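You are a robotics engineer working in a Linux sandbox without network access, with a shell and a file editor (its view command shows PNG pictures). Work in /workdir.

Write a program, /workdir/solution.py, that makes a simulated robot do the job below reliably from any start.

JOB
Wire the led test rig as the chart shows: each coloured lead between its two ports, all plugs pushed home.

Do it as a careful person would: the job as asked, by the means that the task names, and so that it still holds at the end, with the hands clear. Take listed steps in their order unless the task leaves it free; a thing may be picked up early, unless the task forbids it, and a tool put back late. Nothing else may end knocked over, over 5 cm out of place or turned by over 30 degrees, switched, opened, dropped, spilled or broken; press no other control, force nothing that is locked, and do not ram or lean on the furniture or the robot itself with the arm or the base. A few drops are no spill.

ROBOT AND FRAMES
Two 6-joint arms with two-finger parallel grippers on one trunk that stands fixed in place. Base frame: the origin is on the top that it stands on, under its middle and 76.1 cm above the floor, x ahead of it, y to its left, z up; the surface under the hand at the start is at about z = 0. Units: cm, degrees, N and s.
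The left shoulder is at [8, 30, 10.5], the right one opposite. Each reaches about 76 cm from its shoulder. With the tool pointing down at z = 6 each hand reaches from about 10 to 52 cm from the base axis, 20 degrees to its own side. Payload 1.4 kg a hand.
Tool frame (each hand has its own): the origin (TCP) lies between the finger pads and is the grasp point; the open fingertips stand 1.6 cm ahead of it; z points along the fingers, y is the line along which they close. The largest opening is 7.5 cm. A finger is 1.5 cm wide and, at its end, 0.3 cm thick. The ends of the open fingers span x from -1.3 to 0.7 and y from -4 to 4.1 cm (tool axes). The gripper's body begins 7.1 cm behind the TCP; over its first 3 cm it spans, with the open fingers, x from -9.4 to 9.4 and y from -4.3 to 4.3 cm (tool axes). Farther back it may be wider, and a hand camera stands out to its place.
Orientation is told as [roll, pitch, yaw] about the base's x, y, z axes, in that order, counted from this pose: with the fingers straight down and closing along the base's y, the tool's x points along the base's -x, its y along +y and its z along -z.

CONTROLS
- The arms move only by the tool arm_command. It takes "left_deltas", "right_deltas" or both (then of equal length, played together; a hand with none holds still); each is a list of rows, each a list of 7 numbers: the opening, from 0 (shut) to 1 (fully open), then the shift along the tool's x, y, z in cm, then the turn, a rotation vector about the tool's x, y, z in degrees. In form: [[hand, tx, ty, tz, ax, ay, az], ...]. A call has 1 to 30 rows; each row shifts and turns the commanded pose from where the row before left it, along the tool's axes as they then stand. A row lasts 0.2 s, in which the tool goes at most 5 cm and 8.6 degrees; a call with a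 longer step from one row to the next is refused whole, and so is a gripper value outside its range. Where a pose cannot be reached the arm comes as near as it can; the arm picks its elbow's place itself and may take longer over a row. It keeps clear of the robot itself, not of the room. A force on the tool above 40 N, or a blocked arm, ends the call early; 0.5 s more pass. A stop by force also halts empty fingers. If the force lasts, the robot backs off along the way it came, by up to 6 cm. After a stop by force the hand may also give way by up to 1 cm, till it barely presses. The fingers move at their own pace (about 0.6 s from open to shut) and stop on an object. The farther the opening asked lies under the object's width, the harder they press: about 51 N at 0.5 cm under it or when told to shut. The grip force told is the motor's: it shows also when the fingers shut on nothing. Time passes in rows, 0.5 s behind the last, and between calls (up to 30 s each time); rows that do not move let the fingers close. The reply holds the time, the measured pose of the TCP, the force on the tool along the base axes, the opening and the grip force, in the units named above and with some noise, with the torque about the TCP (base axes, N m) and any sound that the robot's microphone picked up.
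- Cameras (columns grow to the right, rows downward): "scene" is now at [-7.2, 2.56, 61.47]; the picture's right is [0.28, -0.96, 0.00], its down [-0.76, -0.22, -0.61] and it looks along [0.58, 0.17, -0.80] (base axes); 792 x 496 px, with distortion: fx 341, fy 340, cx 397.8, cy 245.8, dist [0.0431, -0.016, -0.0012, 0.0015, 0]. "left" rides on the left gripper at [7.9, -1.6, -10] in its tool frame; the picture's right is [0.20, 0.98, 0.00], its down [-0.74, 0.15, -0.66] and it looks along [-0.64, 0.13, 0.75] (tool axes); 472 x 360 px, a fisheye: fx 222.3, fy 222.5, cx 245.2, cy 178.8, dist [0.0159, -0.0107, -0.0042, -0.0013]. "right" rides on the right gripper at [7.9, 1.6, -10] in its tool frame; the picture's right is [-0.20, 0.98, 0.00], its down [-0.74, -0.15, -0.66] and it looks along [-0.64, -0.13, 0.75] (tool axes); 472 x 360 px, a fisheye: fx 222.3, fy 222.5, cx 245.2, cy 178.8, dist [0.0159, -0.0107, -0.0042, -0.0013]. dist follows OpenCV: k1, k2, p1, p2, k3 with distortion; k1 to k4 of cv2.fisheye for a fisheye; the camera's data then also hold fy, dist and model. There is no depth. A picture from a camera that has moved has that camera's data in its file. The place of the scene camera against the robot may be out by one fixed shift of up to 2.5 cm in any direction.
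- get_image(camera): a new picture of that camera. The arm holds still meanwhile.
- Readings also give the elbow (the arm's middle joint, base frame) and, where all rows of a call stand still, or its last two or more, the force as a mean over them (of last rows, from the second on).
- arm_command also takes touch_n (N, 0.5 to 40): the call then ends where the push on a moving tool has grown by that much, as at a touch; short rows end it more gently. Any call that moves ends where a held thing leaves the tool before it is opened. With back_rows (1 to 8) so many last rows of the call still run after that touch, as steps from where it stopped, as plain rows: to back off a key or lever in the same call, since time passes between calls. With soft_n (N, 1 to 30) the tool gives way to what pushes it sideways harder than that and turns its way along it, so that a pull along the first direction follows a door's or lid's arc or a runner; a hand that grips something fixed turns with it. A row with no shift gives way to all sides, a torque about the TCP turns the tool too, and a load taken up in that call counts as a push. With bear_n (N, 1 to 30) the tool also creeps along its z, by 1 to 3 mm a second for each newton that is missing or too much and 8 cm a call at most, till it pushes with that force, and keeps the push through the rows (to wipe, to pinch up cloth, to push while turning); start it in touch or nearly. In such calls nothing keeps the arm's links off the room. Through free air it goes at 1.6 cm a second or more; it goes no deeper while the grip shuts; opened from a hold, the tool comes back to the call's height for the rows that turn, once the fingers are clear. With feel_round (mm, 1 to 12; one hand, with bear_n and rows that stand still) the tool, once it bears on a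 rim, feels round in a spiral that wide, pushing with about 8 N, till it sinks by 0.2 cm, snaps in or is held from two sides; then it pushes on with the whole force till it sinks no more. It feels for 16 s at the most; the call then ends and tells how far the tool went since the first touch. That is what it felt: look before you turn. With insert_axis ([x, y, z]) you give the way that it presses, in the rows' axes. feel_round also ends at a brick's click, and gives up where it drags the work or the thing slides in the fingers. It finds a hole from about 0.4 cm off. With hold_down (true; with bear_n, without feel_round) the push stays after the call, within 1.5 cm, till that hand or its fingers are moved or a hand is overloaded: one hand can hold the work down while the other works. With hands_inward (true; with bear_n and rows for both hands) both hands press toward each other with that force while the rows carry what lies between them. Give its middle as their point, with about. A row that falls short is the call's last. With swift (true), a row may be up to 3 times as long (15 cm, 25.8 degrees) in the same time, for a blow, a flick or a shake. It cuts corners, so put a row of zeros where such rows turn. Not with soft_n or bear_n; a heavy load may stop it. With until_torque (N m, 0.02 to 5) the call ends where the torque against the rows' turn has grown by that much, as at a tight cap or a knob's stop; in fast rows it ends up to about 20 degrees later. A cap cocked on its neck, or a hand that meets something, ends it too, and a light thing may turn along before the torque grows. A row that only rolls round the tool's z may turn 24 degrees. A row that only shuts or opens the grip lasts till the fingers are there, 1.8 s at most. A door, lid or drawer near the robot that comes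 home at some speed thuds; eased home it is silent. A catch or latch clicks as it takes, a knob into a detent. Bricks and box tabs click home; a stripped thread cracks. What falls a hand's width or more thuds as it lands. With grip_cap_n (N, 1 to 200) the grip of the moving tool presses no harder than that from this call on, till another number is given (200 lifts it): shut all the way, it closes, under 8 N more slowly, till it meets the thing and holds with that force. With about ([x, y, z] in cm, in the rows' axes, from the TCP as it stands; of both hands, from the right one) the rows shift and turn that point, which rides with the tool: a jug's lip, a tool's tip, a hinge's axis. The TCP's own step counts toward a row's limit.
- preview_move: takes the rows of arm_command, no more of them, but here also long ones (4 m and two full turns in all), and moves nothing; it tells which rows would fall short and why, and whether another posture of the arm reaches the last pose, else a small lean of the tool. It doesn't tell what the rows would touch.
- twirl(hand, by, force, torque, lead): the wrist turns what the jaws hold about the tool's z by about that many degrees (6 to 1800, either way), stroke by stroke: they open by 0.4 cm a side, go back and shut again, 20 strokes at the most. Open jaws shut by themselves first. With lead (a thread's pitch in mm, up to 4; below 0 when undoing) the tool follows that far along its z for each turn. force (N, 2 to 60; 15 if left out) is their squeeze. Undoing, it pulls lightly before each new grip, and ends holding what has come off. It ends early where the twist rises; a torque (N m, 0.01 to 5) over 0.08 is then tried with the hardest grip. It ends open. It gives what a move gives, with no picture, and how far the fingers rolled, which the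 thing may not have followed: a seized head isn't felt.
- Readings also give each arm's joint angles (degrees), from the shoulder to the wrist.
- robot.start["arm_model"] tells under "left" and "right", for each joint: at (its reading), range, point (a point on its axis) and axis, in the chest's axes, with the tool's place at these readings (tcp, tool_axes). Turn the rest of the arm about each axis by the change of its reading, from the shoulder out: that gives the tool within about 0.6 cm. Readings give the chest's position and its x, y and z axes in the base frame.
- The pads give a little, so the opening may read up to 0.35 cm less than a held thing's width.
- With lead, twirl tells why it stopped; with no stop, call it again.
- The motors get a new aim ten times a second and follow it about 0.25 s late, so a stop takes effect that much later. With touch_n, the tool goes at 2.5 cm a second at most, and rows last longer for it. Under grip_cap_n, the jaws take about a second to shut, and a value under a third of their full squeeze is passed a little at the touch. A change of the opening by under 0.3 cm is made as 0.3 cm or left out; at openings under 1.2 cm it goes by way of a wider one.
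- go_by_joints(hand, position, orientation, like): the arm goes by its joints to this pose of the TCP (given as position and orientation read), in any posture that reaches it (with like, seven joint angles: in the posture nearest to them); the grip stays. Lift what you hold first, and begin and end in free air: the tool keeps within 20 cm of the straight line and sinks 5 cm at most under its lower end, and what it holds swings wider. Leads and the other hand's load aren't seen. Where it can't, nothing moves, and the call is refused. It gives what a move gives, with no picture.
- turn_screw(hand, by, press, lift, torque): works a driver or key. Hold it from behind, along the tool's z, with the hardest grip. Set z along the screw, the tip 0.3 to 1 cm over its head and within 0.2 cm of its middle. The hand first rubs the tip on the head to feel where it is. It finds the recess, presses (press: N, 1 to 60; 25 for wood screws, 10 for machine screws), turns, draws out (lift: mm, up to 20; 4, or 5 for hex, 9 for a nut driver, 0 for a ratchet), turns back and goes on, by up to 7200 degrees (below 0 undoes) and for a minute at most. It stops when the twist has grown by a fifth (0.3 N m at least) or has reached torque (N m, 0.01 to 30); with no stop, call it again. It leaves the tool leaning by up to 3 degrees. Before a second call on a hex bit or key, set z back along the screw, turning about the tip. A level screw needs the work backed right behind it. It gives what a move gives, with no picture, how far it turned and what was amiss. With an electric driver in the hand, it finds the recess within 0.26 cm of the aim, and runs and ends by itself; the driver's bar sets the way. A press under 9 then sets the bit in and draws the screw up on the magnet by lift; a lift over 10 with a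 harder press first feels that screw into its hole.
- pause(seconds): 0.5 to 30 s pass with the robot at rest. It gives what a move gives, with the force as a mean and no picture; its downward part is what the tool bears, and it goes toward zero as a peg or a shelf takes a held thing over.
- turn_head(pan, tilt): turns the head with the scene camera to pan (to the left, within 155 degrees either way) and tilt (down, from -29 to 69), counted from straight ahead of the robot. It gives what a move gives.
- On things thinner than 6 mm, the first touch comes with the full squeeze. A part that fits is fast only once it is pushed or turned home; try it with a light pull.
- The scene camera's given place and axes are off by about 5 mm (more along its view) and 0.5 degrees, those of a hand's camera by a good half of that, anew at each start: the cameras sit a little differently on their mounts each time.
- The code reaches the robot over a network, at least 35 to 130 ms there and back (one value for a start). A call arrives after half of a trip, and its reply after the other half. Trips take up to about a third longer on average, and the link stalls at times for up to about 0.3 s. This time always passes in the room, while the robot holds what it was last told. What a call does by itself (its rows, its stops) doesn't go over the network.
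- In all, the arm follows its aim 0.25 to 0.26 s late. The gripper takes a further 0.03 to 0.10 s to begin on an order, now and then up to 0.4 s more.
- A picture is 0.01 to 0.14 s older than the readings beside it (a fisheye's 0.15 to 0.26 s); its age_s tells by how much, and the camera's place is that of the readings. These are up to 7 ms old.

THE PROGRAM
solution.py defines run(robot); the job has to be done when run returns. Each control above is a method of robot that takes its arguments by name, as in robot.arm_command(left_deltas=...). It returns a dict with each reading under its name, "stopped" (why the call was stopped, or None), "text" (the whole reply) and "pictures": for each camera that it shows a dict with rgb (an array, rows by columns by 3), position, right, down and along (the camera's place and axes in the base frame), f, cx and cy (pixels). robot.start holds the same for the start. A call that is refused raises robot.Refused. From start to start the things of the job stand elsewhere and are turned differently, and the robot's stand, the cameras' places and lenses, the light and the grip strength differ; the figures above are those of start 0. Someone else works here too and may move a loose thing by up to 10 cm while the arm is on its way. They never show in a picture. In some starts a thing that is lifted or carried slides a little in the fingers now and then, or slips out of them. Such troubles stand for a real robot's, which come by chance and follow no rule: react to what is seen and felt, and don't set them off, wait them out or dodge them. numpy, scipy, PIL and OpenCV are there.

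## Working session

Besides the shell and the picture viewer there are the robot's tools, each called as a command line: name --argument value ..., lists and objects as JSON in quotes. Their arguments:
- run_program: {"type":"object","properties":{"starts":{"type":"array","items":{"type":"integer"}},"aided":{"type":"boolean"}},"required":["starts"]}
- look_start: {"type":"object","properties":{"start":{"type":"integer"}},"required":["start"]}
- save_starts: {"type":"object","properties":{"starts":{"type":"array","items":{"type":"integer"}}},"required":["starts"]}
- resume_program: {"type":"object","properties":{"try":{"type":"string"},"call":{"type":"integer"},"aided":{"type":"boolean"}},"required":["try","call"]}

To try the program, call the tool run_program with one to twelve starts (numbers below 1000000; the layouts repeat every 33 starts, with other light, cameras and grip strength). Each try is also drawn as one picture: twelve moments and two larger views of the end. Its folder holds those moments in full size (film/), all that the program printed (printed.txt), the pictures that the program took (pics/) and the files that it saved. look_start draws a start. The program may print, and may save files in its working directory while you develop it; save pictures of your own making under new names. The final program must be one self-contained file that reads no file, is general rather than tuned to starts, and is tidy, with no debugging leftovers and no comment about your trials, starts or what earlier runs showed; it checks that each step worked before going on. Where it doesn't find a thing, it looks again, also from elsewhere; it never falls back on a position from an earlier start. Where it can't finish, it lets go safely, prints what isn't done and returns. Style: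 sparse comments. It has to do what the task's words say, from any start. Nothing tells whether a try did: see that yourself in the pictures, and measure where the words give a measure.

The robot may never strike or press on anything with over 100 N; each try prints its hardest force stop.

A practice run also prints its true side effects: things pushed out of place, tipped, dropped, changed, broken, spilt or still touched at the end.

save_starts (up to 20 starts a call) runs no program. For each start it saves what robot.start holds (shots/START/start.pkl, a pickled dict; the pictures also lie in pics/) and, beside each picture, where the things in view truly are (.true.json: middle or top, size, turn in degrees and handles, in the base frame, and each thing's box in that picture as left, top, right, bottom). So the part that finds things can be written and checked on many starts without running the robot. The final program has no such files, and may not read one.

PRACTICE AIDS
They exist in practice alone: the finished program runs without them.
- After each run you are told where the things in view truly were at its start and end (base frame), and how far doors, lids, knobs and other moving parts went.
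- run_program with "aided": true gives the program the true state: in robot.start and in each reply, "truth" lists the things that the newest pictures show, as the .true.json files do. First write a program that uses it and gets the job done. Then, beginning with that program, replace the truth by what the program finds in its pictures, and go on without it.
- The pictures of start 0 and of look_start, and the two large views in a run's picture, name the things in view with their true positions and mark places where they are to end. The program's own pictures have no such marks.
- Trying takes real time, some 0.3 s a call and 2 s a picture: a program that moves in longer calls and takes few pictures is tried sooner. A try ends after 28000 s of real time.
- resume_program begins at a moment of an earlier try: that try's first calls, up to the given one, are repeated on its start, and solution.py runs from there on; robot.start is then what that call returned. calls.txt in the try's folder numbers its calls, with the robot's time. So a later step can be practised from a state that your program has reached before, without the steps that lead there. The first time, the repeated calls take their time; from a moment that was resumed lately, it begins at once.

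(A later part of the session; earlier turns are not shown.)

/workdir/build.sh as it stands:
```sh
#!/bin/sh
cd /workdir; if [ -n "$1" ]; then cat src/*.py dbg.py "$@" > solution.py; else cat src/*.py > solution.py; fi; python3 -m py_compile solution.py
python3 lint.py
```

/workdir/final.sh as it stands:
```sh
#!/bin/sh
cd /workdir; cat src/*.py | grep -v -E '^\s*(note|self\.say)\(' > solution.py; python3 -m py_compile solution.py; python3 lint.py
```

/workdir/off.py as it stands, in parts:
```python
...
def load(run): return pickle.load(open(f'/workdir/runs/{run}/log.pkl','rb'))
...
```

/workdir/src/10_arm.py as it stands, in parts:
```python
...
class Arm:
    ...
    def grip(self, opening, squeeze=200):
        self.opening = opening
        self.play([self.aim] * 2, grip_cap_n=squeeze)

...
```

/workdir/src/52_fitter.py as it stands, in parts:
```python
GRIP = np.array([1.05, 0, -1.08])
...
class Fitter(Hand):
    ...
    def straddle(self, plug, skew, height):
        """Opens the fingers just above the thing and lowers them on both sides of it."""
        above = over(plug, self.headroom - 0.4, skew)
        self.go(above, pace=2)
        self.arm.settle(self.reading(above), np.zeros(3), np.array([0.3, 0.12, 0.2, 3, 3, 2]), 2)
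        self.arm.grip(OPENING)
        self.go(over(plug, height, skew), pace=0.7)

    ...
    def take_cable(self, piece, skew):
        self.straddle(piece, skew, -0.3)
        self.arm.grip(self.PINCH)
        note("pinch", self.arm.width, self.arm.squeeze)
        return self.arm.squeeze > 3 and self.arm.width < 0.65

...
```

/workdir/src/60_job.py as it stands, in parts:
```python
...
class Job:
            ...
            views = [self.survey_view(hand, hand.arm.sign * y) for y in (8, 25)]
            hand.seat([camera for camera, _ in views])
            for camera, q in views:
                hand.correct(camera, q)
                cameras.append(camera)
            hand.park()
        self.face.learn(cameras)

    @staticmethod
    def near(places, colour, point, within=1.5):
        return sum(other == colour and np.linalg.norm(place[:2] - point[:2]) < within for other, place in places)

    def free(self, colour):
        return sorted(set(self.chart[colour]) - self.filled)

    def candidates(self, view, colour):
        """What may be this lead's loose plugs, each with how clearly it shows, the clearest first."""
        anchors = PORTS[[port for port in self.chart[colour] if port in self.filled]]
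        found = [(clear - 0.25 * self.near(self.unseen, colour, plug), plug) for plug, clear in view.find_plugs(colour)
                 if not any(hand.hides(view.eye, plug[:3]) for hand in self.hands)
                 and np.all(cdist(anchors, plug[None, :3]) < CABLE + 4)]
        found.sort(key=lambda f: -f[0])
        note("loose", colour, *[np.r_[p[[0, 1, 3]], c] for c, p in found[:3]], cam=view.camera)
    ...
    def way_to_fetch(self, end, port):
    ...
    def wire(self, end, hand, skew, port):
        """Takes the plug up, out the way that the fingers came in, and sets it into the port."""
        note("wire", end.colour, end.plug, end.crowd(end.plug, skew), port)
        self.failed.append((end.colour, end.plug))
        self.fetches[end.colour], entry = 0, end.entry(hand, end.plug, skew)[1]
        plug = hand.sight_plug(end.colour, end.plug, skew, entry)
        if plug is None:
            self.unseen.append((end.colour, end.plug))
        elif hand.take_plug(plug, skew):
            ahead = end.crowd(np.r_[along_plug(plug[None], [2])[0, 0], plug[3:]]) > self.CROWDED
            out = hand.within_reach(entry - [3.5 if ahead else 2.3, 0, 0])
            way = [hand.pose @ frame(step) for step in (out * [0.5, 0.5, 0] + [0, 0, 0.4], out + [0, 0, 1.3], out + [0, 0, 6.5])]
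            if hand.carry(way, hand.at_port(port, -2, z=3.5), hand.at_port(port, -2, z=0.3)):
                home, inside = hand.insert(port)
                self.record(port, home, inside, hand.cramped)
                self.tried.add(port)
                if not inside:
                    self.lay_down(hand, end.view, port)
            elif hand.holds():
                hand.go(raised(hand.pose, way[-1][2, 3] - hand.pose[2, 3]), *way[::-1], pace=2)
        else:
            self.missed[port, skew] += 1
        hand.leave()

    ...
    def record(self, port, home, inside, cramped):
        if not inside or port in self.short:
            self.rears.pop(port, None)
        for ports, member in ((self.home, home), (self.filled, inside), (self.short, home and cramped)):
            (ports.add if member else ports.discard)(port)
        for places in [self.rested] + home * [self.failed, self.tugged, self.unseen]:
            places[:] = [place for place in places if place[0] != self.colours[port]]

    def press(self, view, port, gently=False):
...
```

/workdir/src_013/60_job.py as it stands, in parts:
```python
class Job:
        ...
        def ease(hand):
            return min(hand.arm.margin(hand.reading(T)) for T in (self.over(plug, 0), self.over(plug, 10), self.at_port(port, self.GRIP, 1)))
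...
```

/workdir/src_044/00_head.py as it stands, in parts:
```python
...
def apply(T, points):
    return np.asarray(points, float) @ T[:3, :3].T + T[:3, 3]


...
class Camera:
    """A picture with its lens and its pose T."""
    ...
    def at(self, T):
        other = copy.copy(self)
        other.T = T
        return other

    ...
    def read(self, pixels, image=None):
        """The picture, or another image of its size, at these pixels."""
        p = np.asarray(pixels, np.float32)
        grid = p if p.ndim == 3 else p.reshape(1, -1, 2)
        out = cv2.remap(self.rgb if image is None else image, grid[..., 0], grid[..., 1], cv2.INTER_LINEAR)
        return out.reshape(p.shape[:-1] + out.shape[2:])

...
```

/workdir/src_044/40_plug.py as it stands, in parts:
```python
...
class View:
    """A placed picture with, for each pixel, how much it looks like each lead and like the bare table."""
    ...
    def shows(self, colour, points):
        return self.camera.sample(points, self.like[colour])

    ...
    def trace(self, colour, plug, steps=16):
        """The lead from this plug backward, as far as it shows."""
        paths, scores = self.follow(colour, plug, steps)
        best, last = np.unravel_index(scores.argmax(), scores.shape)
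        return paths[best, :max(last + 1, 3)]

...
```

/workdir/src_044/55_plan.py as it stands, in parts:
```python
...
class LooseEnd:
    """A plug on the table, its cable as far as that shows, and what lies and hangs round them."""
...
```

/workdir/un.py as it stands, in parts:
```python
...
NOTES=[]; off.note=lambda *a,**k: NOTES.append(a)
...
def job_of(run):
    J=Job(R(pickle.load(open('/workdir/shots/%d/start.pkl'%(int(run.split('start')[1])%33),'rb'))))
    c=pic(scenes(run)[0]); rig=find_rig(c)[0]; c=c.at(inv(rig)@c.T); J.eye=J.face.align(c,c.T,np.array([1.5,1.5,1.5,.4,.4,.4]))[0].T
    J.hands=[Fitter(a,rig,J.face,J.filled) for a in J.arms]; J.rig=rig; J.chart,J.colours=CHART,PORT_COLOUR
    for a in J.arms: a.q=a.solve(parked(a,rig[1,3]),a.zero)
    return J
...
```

```bash
cd /workdir && cat src/00_head.py src/10_arm.py src/50_hand.py
```

```text
"""Wires the LED test rig: every lead between the two ports that the chart gives for its colour.

Lengths are in cm and angles in degrees. The rig frame has its origin on the table, under the middle
of the row of ports; x points into the boxes, y to the left and z up.
"""
import collections
import copy
import functools
import itertools

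import cv2
import numpy as np
from scipy.spatial.distance import cdist
from scipy.spatial.transform import Rotation

PORT_Y = 32.1 - np.cumsum([0, 4.2, 6.8, 4.2, 6.6, 4.2, 4.2, 4.2, 6.4, 4.2, 4.2, 4.2, 6.6, 4.2])
PORT_Z = 4.0
PORTS = np.c_[0 * PORT_Y, PORT_Y, 0 * PORT_Y + PORT_Z]
PORT_RED = np.array([1, 0, 1, 0, 1, 0, 1, 0, 1, 1, 0, 0, 1, 0], bool)
RING = 0.8
BOX_SIDES = np.array([(34.7, 25.3), (23.7, 14.3), (12.7, -4.7), (-6.3, -23.7), (-25.3, -34.7)])
BOX_HEIGHT = 10.0
BENCH_SIDE = 52.0
CHART_SCALE, CHART_LEAN = 0.64, 27
HUES = {"red": (-2, 16), "orange": (26, 15), "yellow": (52, 15), "green": (135, 50), "blue": (215, 25), "purple": (272, 28)}
BODY, FRONT, BACK, TIP = 0.64, 1.5, -1.15, 3.0
CABLE, STEP = 29.5, 0.7
TILT = 40
DOWN = np.diag([-1.0, 1.0, -1.0])


def frame(position, rotation=np.eye(3)):
    T = np.eye(4)
    T[:3, :3], T[:3, 3] = rotation, position
    return T


def turn(vector):
    return Rotation.from_rotvec(vector, degrees=True).as_matrix()


def turn_of(rotation):
    return Rotation.from_matrix(rotation).as_rotvec(degrees=True)


def tool_frame(position, tilt, heading=0.0):
    """The fingers point down, tilted forward by tilt, with the camera behind them."""
    return frame(position, turn([0, 0, heading]) @ turn([0, -tilt, 0]) @ DOWN)


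def inv(T):
    return np.linalg.inv(T)


def apply(T, points):
    return np.asarray(points, float) @ T[:3, :3].T + T[:3, 3]


def nudged(T, step):
    """T shifted by step[:3] and turned about its own origin by step[3:], in the outer axes."""
    return frame(T[:3, 3] + step[:3], turn(step[3:]) @ T[:3, :3])


def gap(A, B):
    """The step that takes frame A to frame B."""
    return np.r_[B[:3, 3] - A[:3, 3], turn_of(B[:3, :3] @ A[:3, :3].T)]


def unit(v):
    return v / np.linalg.norm(v, axis=-1, keepdims=True)


def upright(columns):
    u, _, vt = np.linalg.svd(np.array(columns, float).T)
    return u @ vt


def blur(image, sigma):
    return cv2.GaussianBlur(image, (0, 0), sigma)


class Camera:
    """A picture with its lens and its pose T."""

    def __init__(self, picture):
        self.rgb = np.asarray(picture["rgb"], np.float32)
        self.T = frame(picture["position"], upright([picture[k] for k in ("right", "down", "along")]))
        self.f = np.array([picture["f"], picture["fy"]])
        self.c = np.array([picture["cx"], picture["cy"]])
        self.k = np.array(picture["dist"], float)
        self.fisheye = picture["model"] == "fisheye"

    def at(self, T):
        other = copy.copy(self)
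        other.T = T
        return other

    def pixels(self, points):
        q, k = (np.asarray(points, float) - self.T[:3, 3]) @ self.T[:3, :3], self.k
        if self.fisheye:
            r = np.hypot(q[..., 0], q[..., 1]) + 1e-9
            a = np.minimum(np.arctan2(r, q[..., 2]), 1.4)
            s = a * a
            flat = q[..., :2] * (a * (1 + s * (k[0] + s * (k[1] + s * (k[2] + s * k[3])))) / r)[..., None]
        else:
            x, y = q[..., 0] / q[..., 2], q[..., 1] / q[..., 2]
            s = np.minimum(x * x + y * y, 3.0)
            g = 1 + s * (k[0] + s * (k[1] + s * k[4]))
            flat = np.stack([x * g + 2 * k[2] * x * y + k[3] * (s + 2 * x * x),
                             y * g + k[2] * (s + 2 * y * y) + 2 * k[3] * x * y], -1)
        return flat * self.f + self.c

    def read(self, pixels, image=None):
        """The picture, or another image of its size, at these pixels."""
        p = np.asarray(pixels, np.float32)
        grid = p if p.ndim == 3 else p.reshape(1, -1, 2)
        out = cv2.remap(self.rgb if image is None else image, grid[..., 0], grid[..., 1], cv2.INTER_LINEAR)
        return out.reshape(p.shape[:-1] + out.shape[2:])

    def sample(self, points, image=None):
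        return self.read(self.pixels(points), image)


class Link:
    """Passes calls on to the robot and keeps what its microphone has heard."""

    def __init__(self, robot):
        self.robot, self.start, self.Refused, self.sounds = robot, robot.start, robot.Refused, []

    def __getattr__(self, name):
        def call(**arguments):
            reply = getattr(self.robot, name)(**arguments)
            self.sounds += [sound for sound in ("snap", "pop") if sound in str(reply.get("heard"))]
            return reply
        return call


class Arm:
    """One arm, steered in joint space so that each joint's friction can be made up for."""

    JOINTS = [0, 1, 3, 4, 5, 6]
    FRICTION = np.array([0.35, 0.9, 0.85, 1.0, 0.7, 0.6])
    STIFFNESS = np.array([80, 80, 80, 10, 10, 10])
    JITTER = 0.15

    def __init__(self, robot, side):
        self.robot, self.side = robot, side
        self.sign = 1 if side == "left" else -1
        model, chest = robot.start["arm_model"][side], np.array(robot.start["chest position"])
        self.zero, self.limits, points, axes = (np.array(model[k])[self.JOINTS] for k in ("at", "range", "point", "axis"))
        self.points, self.axes = points + chest, unit(axes)
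        self.home = frame(model["tcp"] + chest, upright(model["tool_axes"]))
        self.lag, self.load = np.array([-self.FRICTION, self.FRICTION]), np.zeros(6)
        self.take(robot.start)
        self.aim = self.q.copy()
        self.mount = inv(self.pose) @ Camera(robot.start["pictures"][side]).T
        self.opening = min(self.width, 7.5)
        self.stopped = self.hemmed = self.adrift = False

    def take(self, reply):
        rotation = Rotation.from_euler("xyz", reply[self.side + "_orientation"], degrees=True).as_matrix()
        self.q = self.solve(frame(reply[self.side + "_position"], rotation @ DOWN),
                            np.array(reply[self.side + "_joint angles"])[self.JOINTS])
        self.width, self.squeeze = reply[self.side + "_grip_width"], reply[self.side + "_grasp_force"]
        self.force = np.array(reply[self.side + "_ft_force"])

    def chain(self, q):
        """The tool's frame, and the axis and the place of each joint."""
        R, t, axes, points = np.eye(3), np.zeros(3), [], []
        for axis, point, r in zip(self.axes, self.points, turn(self.axes * (q - self.zero)[:, None])):
            axes.append(R @ axis)
            points.append(R @ point + t)
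            t, R = t + R @ (point - r @ point), R @ r
        return frame(t, R) @ self.home, np.array(axes), np.array(points)

    def forward(self, q):
        """The tool's frame and its Jacobian, in cm and degrees per degree."""
        T, axes, points = self.chain(q)
        return T, np.vstack([np.radians(np.cross(axes, T[:3, 3] - points)).T, axes.T])

    def solve(self, T, seed):
        q = np.array(seed, float)
        for _ in range(40):
            now, J = self.forward(q)
            error = gap(now, T)
            if np.abs(error).max() < 1e-3:
                break
            step = np.linalg.solve(J.T @ J + 1e-5 * np.eye(6), J.T @ error)
            q += step * min(1, 20 / np.abs(step).max())
        return q

    def room(self, q, middle):
        """How far the arm stays inside the bench, whose middle is at this y and which has a wall on its right."""
        T, _, (_, _, elbow, *wrist) = self.chain(q)
        return BENCH_SIDE + min(1.2 * elbow[1] - 0.2 * wrist[0][1] - middle - 5.5, -abs((T @ self.mount)[1, 3] - middle) - 4,
                                *(-abs(point[1] - middle) - 6.5 for point in wrist))

    def margin(self, T, middle):
        """How many degrees the joints have left at this pose; below zero it is out of reach.

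        The hand's camera has to stay clear of the arm's own foot and of the head's post."""
        q = self.solve(T, self.zero)
        reached, _, (foot, *_) = self.chain(q)
        camera = (T @ self.mount)[:3, 3]
        ahead, aside = camera[:2] - foot[:2]
        apart, low = np.hypot(ahead, aside), camera[2] < 14.5
        cramped = apart < (9.5 if low else 6.5) or (low and ahead < 7.7 and abs(aside) < 14.5)
        cramped |= np.hypot(*camera[:2]) < 10.3 - 0.42 * camera[2]
        if cramped or self.room(q, middle) < 0 or np.abs(gap(reached, T)).max() > 0.05:
            return -90.0
        return min((q - self.limits[:, 0]).min(), (self.limits[:, 1] - q).min())

    @property
    def pose(self):
        return self.forward(self.q)[0]

    def rows(self, aims):
        """The rows that lead through these aims, and the aim after each row."""
        rows, path, last = [], [self.aim], self.forward(self.aim)[0]
        for aim in np.clip(aims, self.limits[:, 0] + 0.5, self.limits[:, 1] - 0.5):
            step = gap(last, self.forward(aim)[0])
            parts = int(max(np.linalg.norm(step[:3]) / 4.6, np.linalg.norm(step[3:]) / 8.0)) + 1
            for q in np.linspace(path[-1], aim, parts + 1)[1:]:
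                T = self.forward(q)[0]
                step, last = inv(last) @ T, T
                rows.append([float(v) for v in (self.opening / 7.5, *step[:3, 3], *turn_of(step[:3, :3]))])
                path.append(q)
        return rows, path[1:]

    def play(self, aims, **guard):
        rows, path = self.rows(aims)
        for first in range(0, len(rows), 30):
            reply = self.robot.arm_command(**{self.side + "_deltas": rows[first:first + 30]}, **guard)
            self.take(reply)
            self.hemmed = "out of reach" in reply["text"]
            self.stopped = self.hemmed or bool(reply["stopped"])
            self.aim = self.q.copy() if self.stopped else path[first:first + 30][-1]
            self.adrift |= self.stopped
            if self.stopped:
                break

    def lead(self, direction):
        """How far the aim has to lie from each joint for it to move in this direction, or to rest."""
        return self.load + self.lag.mean(0) + np.clip(direction, -1, 1) * (self.lag[1] - self.lag[0]) / 2

    def learn(self, direction):
        for j in np.flatnonzero(np.abs(direction) >= 1):
            way = int(direction[j] > 0)
            bounds = np.sort(np.sign(direction[j]) * (self.FRICTION[j] + np.array([-0.7, 0.9])))
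            surprise = np.clip(self.aim[j] - self.load[j] - self.q[j], *bounds) - self.lag[way, j]
            self.lag[way, j] += 0.5 * surprise
            if self.load.any():
                self.lag[1 - way, j] += 0.5 * surprise

    def strain(self, point, force):
        """How far the aim has to lie from each joint for this point of the tool to press with this force."""
        T, J = self.forward(self.q)
        torque = np.degrees(J[:3].T @ force) + J[3:].T @ np.cross(T[:3, :3] @ point, force)
        return np.degrees(torque / 100 / self.STIFFNESS)

    def line(self, poses, pace):
        """Joint angles along straight lines through the poses, pace cm a row."""
        path, last = [self.q], self.pose
        for T in poses:
            step = gap(last, T)
            n = int(max(np.linalg.norm(step[:3]) / pace, np.linalg.norm(step[3:]) / 6.0)) + 1
            for i in range(1, n + 1):
                path.append(self.solve(nudged(last, step * i / n), path[-1]))
            last = T

    def aims(self, poses, pace):
        path = self.line(poses, pace)
        way, aims = np.zeros(6), []
        for step, q in zip(np.diff(path, axis=0), path[1:]):
            way = np.clip(way + step / 0.15, -1, 1)
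            aims.append(q + self.lead(way))
        return aims

    def move(self, *poses, pace=3.5, **guard):
        aims = self.aims(poses, pace)
        self.play(aims + aims[-1:], **guard)

    def travel(self, T, middle):
        """Goes through free air, by a way farther ahead where the elbow would swing out to the wall."""
        way = [nudged(self.pose, gap(self.pose, T) * share) for share in (0.15, 0.4, 0.6, 0.85)]
        tight = min(self.room(self.solve(pose, self.zero), middle) for pose in way) < 0
        self.move(*[frame([max(34 - pose[0, 3], 0), 0, 0]) @ pose for pose in way if tight], T)

    def trim(self, target, point, scale):
        """One small correction toward the target, by those joints that gain more than they jitter.

        point is what matters, in the tool's frame; scale holds the errors that count alike."""
        now, J = self.forward(self.q)
        lever = now[:3, :3] @ point
        J = np.vstack([J[:3] + np.radians(np.cross(J[3:].T, lever)).T, J[3:]]) / scale[:, None]
        error = gap(now @ frame(point), target @ frame(point)) / scale
        best = (error @ error, np.zeros(6))
        for used in itertools.product([0, 1], repeat=6):
            A = J * used
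            step = np.linalg.solve(A.T @ A + 0.05 * np.eye(6), A.T @ error)
            cost = np.sum((error - A @ step) ** 2) + 0.05 * step @ step + 0.5 * self.JITTER ** 2 * np.sum(A * A)
            if cost < best[0] or not best[1].any():
                best = (cost, step)
        way = np.sign(best[1].round(3))
        self.play([self.q + best[1] + self.lead(way)] * 2)
        self.learn(way)

    def miss(self, target, point, scale):
        return np.abs(gap(self.pose @ frame(point), target @ frame(point)) / scale).max()

    def settle(self, target, point, scale, tries=4):
        for _ in range(tries):
            if self.miss(target, point, scale) < 1:
                break
            self.trim(target, point, scale)

    def sync(self):
        """Makes the robot's commanded pose known again; a stop leaves it adrift."""
        T = self.forward(self.aim)[0]
        rpy = Rotation.from_matrix(T[:3, :3] @ DOWN).as_euler("xyz", degrees=True)
        self.take(self.robot.go_by_joints(hand=self.side, position=T[:3, 3].tolist(), orientation=rpy.tolist()))
        self.adrift = False

    def grip(self, opening, squeeze=200):
        self.opening = opening
        self.play([self.aim] * 2, grip_cap_n=squeeze)

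    def glide(self, aim, rows):
        self.play(np.linspace(self.aim, aim, rows + 1)[1:])

    def ease(self):
        self.load = np.zeros(6)
        self.glide(self.q, 3)




class Hand:
    """An arm with its camera. Its poses are true ones in the rig frame: level at the working tilt, x ahead.

    The readings are off by what each joint is off; that is learned from every look at the boxes."""

    LEVEL = inv(tool_frame([0, 0, 0], TILT))
    DOUBT = np.r_[0.7, 0.7, 0.7, 3, 3, 3, 1.5, 1.5, 0.3, 0.4, 0.3, 0.3, 0.3]
    NOISE = np.r_[0.2, 0.12, 0.12, 0.3, 0.5, 0.5]

    def __init__(self, arm, rig, face, filled):
        self.arm, self.rig, self.face, self.filled = arm, rig, face, filled
        self.mount = inv(self.LEVEL) @ arm.mount
        self.normal, self.sum = np.diag(self.DOUBT ** -2.0), np.zeros(len(self.DOUBT))
        self.last = (arm.q, np.zeros(6))

    def causes(self, q):
        """How joint offsets, the rig's true place and the camera's seat show in the tool's pose."""
        T, J = self.arm.forward(q)
        A = np.c_[J, np.zeros((6, 7))]
        A[:3, 6:9], A[5, 9], A[:3, 10:] = np.eye(3), 1, T[:3, :3]
        A[:3, 9] = np.radians(np.cross([0, 0, 1], T[:3, 3] - self.rig[:3, 3]))
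        return A

    def error(self, q):
        recent = self.last[1] * np.exp(-np.sum((q - self.last[0]) ** 2) / 25 ** 2)
        return self.causes(q) @ np.linalg.solve(self.normal, self.sum) + recent

    @property
    def pose(self):
        return inv(self.rig) @ nudged(self.arm.pose, self.error(self.arm.q)) @ self.LEVEL

    def reading(self, pose):
        """The tool's pose as it will be read when the hand is at this one."""
        T = self.rig @ pose @ inv(self.LEVEL)
        return nudged(T, -self.error(self.arm.solve(T, self.arm.zero)))

    def go(self, *poses, **how):
        self.arm.move(*map(self.reading, poses), **how)

    def travel(self, pose):
        self.arm.travel(self.reading(pose), self.rig[1, 3])

    def reaches(self, *poses):
        return min(self.arm.margin(self.reading(pose), self.rig[1, 3]) for pose in poses)

    def hides(self, eye, point):
        """Whether the gripper, its camera or the shoulder stands on the line from the eye to the point."""
        parts = np.vstack([apply(self.pose @ inv(self.LEVEL), [[0, 0, -2], [0, 0, -9], [5, 0, -9], [9, 0, -10]]),
                           apply(inv(self.rig), self.arm.points[1] * [1, 1, 0.6])]) - eye
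        sizes, beside = np.array([3, 6, 4, 4, 12]), np.linalg.norm(np.cross(parts, unit(point - eye)), axis=1)
        return np.any((beside < sizes) & (np.linalg.norm(parts, axis=1) > 2 * sizes))

    def snap(self):
        side = self.arm.side
        return Camera(self.arm.robot.get_image(camera=side)["pictures"][side]).at(self.pose @ self.mount)

    def seat(self, cameras):
        """Finds how the camera sits on the hand, from pictures of the open fingers."""
        self.mount = inv(self.LEVEL) @ find_mount([c.at(self.arm.mount) for c in cameras])

    def correct(self, camera, q):
        """Learns from a picture whose true pose is known, taken at these joint angles."""
        A = self.causes(q)
        error = gap(self.arm.forward(q)[0], self.rig @ camera.T @ inv(self.mount) @ inv(self.LEVEL))
        weighed = A.T / self.NOISE ** 2 * (1 if np.abs(q - self.last[0]).max() > 3 or not self.sum.any() else 0.1)
        self.normal, self.sum = self.normal + weighed @ A, self.sum + weighed @ error
        self.last = (q, error - A @ np.linalg.solve(self.normal, self.sum))

    def look(self, *hidden):
        """A new picture, placed by the boxes if enough marks on them agree."""
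        guess, spread = self.snap(), np.array([0.7, 0.7, 0.7, 1.5, 1.5, 1.5])
        best = (0, guess)
        for y, z in ((0, 0), (1.5, 0), (-1.5, 0), (0, 1.5), (0, -1.5)):
            camera, marks = self.face.align(guess.at(frame([0, y, z]) @ guess.T), guess.T, spread, {*self.filled, *hidden})
            step = np.abs(gap(guess.T @ inv(self.mount), camera.T @ inv(self.mount)))
            if marks > max(best[0], 4) and step[:3].max() < 2.2 and step[3:].max() < 6:
                best = (marks, camera)
            if best[0] >= 8:
                break
        marks, camera = best
        note("marks", marks, hand=self)
        if marks:
            self.correct(camera, self.arm.q)
        return camera
```

```bash
cd /workdir && python3 - <<'E'
import re
def sub(f,a,b):
    s=open(f).read(); assert s.count(a)==1,(f,a,s.count(a)); open(f,'w').write(s.replace(a,b))
sub('src/52_fitter.py','''        self.straddle(piece, skew, -0.3)
        self.arm.grip(self.PINCH)
''','''        self.straddle(piece, skew, -0.3)
        self.arm.ease()
        self.arm.grip(self.PINCH, squeeze=5)
''')
sub('src/40_plug.py','''        """The lead from this plug backward, as far as it shows."""''','''        """The lead from this plug backward, as far as it shows; its first pieces even if they don't."""''')
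sub('src/40_plug.py','max(last + 1, 3)','max(last + 1, 8)')
sub('src/60_job.py','''    def free(self, colour):
''','''    @staticmethod
    def forget(colour, *lists):
        for places in lists:
            places[:] = [place for place in places if place[0] != colour]

    def free(self, colour):
''')
sub('src/60_job.py','''        for places in [self.rested] + home * [self.failed, self.tugged, self.unseen]:
            places[:] = [place for place in places if place[0] != self.colours[port]]
''','''        self.forget(self.colours[port], self.rested, *home * [self.failed, self.tugged, self.unseen])
''')
sub('src/60_job.py','''        if plug is None:
            return
        self.rested.append((colour, plug))
        self.last_port = port
        if self.near(self.rested, colour, plug, 2.5) % 3 == 0:
''','''        if plug is None:
            return self.forget(colour, self.unseen)
        self.rested.append((colour, plug))
        self.last_port = port
        if self.near(self.rested, colour, plug, 3.5) >= 3:
            self.forget(colour, self.rested)
''')
E
cat t43.py; cat t46.py; ls runs | tail -20; cat runs/044_start5021/notes.txt | grep -n -E "^(search|tug|wire|cost|pinch|cable|loose)" | tail -40 | cut -c1-200
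```

```text
from un import *
import time
S,L=load('040_start6009'); J=job_of('040_start6009')
for n,filled in ((275,{0,2,6,9,12}),(329,{0,2,6,9,12}),(679,set(range(14))-{8})):
    e,c=min(shots(L,'scene'),key=lambda s:abs(s[0]['n']-n)); v=View(c.at(J.eye)); J.filled.clear(); J.filled.update(filled)
    plug=J.candidates(v,'green')[0][1]; t=time.time(); end=LooseEnd(v,'green',plug,J.chart,J.filled,30); w=J.way_to_untangle(end)
    print(n,plug,len(end.path),w and (w[0].arm.side,*w[1:4],apply(w[4],GRIP)),time.time()-t)
from un import *
ims=[]; k=.13
for f in sorted(glob.glob('runs/0[234]*/log.pkl')):
    run=f.split('/')[1]
    if run[:3] not in ('024','026','030','031','032','040'): continue
    txt=open(f'runs/{run}/notes.txt').read()
    if txt.count(' tug ')<2: continue
    S,L=load(run); lay=[]; J=None; filled=[]
    for e in L:
        for a in e.get('notes',[]):
            if a[0]=='shown': filled=a[2]; es=e
            if a[0]=='felt': lay=[l for l in lay if l[0]!=col]
            if a[0] in('wire','tug'):
                col=a[1]; lay.append((col,a[2]))
                if Job.near(lay,col,a[2],2.5)==3:
                    J=J or job_of(run); J.filled.clear(); J.filled.update(filled); c=Camera(es['r']['pictures']['scene']).at(J.eye)
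                    end=LooseEnd(View(c),col,a[2],J.chart,J.filled,30); w=J.way_to_untangle(end); y0=a[2][1]
                    im=rect(c,ys=(y0+19.5,y0-19.5),xs=(3,-29),k=k)[:246,:299].copy(); px=lambda p:(int((y0+19.5-p[1])/k),int((3-p[0])/k))
                    cv2.circle(im,px(a[2]),12,(255,0,255),1)
                    if w: cv2.arrowedLine(im,px(w[1]),px(apply(w[4],GRIP)),(0,160,160),2)
                    cv2.putText(im,f"{run[:3]} {run[9:]}:{e['n']} {col[:3]} {NOTES[-1][1]:.1f} {w and w[3]}",(3,240),0,.5,(0,0,0),1); ims.append(im)
print(len(ims)); save('b',sheet(ims[:20],5))
040_start6009
040_start6016
040_start6019
040_start6020
041_start6009
042_start6009
043_start6009
044_start5005
044_start5006
044_start5011
044_start5013
044_start5019
044_start5021
044_start5048
044_start5063
044_start6009
044_start6016
044_start6019
044_start6020
045_start6009
```

```bash
cd /workdir && ./build.sh && cat un.py && cat > t47.py <<'E'
from un import *
import time
run='044_start5021'; S,L=load(run); J=job_of(run); filled=[]
for e in L:
    for a in e.get('notes',[]):
        if a[0]=='shown': filled=a[2]; es=e
        if a[0]=='search' and len(a)>2 and isinstance(a[2],str) and a[2]=='no way':
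            J.filled.clear(); J.filled.update(filled); c=Camera(es['r']['pictures']['scene']).at(J.eye)
            end=LooseEnd(View(c),a[1],a[3],J.chart,J.filled); port=J.free(a[1])[0]
            w=J.way_to_fetch(end,port)
            print(e['n'],a[1],a[3].round(1),len(end.path),NOTES[-1][1],w and (w[0].arm.side,w[1].round(1),*w[2:4],apply(w[4],GRIP).round(1)))
E
python3 t47.py
```

```text
undefined note in look
undefined note in park
undefined note in sight_plug
undefined note in sight_cable
undefined note in measure_hold
undefined note in take_plug
undefined note in take_cable
undefined note in carry
undefined note in feel
undefined note in push
undefined note in plan
undefined note in survey_view
undefined note in candidates
undefined note in search
undefined note in choose
undefined note in way_to_fetch
undefined note in way_to_untangle
undefined note in fetch
undefined note in wire
undefined note in press
undefined note in suspect
undefined note in attempt
undefined note in work
no attr say 1000
no attr say 1039
no attr cam 922
no attr say 984
no attr cam 1000
no attr say 1010
no attr say 1031
no attr cam 984
no attr say 1006
unused: ['run']
from off import *
import off, json
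from PIL import Image
# helpers for unaided (log-less) tries
NOTES=[]; off.note=lambda *a,**k: NOTES.append(a)
class R:
    def __init__(s,S): s.start=S; s.Refused=Exception
def pic(f):
    d=json.load(open(f[:-4]+'.json')); d['rgb']=np.array(Image.open(f).convert('RGB')); return Camera(d)
def scenes(run): return sorted(glob.glob(f'/workdir/runs/{run}/pics/*_scene.png'),key=lambda f:int(f.split('/')[-1].split('_')[0]))[1:]
def job_of(run):
    J=Job(R(pickle.load(open('/workdir/shots/%d/start.pkl'%(int(run.split('start')[1])%33),'rb'))))
    c=pic(scenes(run)[0]); rig=find_rig(c)[0]; c=c.at(inv(rig)@c.T); J.eye=J.face.align(c,c.T,np.array([1.5,1.5,1.5,.4,.4,.4]))[0].T
    J.hands=[Fitter(a,rig,J.face,J.filled) for a in J.arms]; J.rig=rig; J.chart,J.colours=CHART,PORT_COLOUR
    for a in J.arms: a.q=a.solve(parked(a,rig[1,3]),a.zero)
    return J
def rect(c,z=0.5,ys=(45,-45),xs=(3,-28),k=.1):
    y,x=np.meshgrid(np.arange(*ys,-k),np.arange(*xs,-k)); im=c.sample(np.dstack([x,y,0*x+z]))
    return np.ascontiguousarray(255*np.clip(im/np.percentile(im,97),0,1)**.8)
462 blue [-2.5  2.   0.6 28.4  0. ] 8 1.1534713010646598 ('right', array([-5.6,  0.3,  0.6, 28.4,  0. ]), 3.5, 0, array([-8.6, -1.7,  0.6]))
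502 blue [-2.5  2.   0.6 29.   0. ] 8 1.147519831840422 ('right', array([-5.5,  0.3,  0.6, 29. ,  0. ]), 3.5, 0, array([-8.5, -1.7,  0.6]))
```

```bash
cd /workdir && ./final.sh; cp solution.py final_046.py; cp -r src src_046; awk 'length>140' solution.py | wc -l; grep -n -E "note|say\(|truth|open\(|pass$" solution.py; wc -l solution.py
```

```text
unused: ['run']
0
1510:                    pass
1532 solution.py
```

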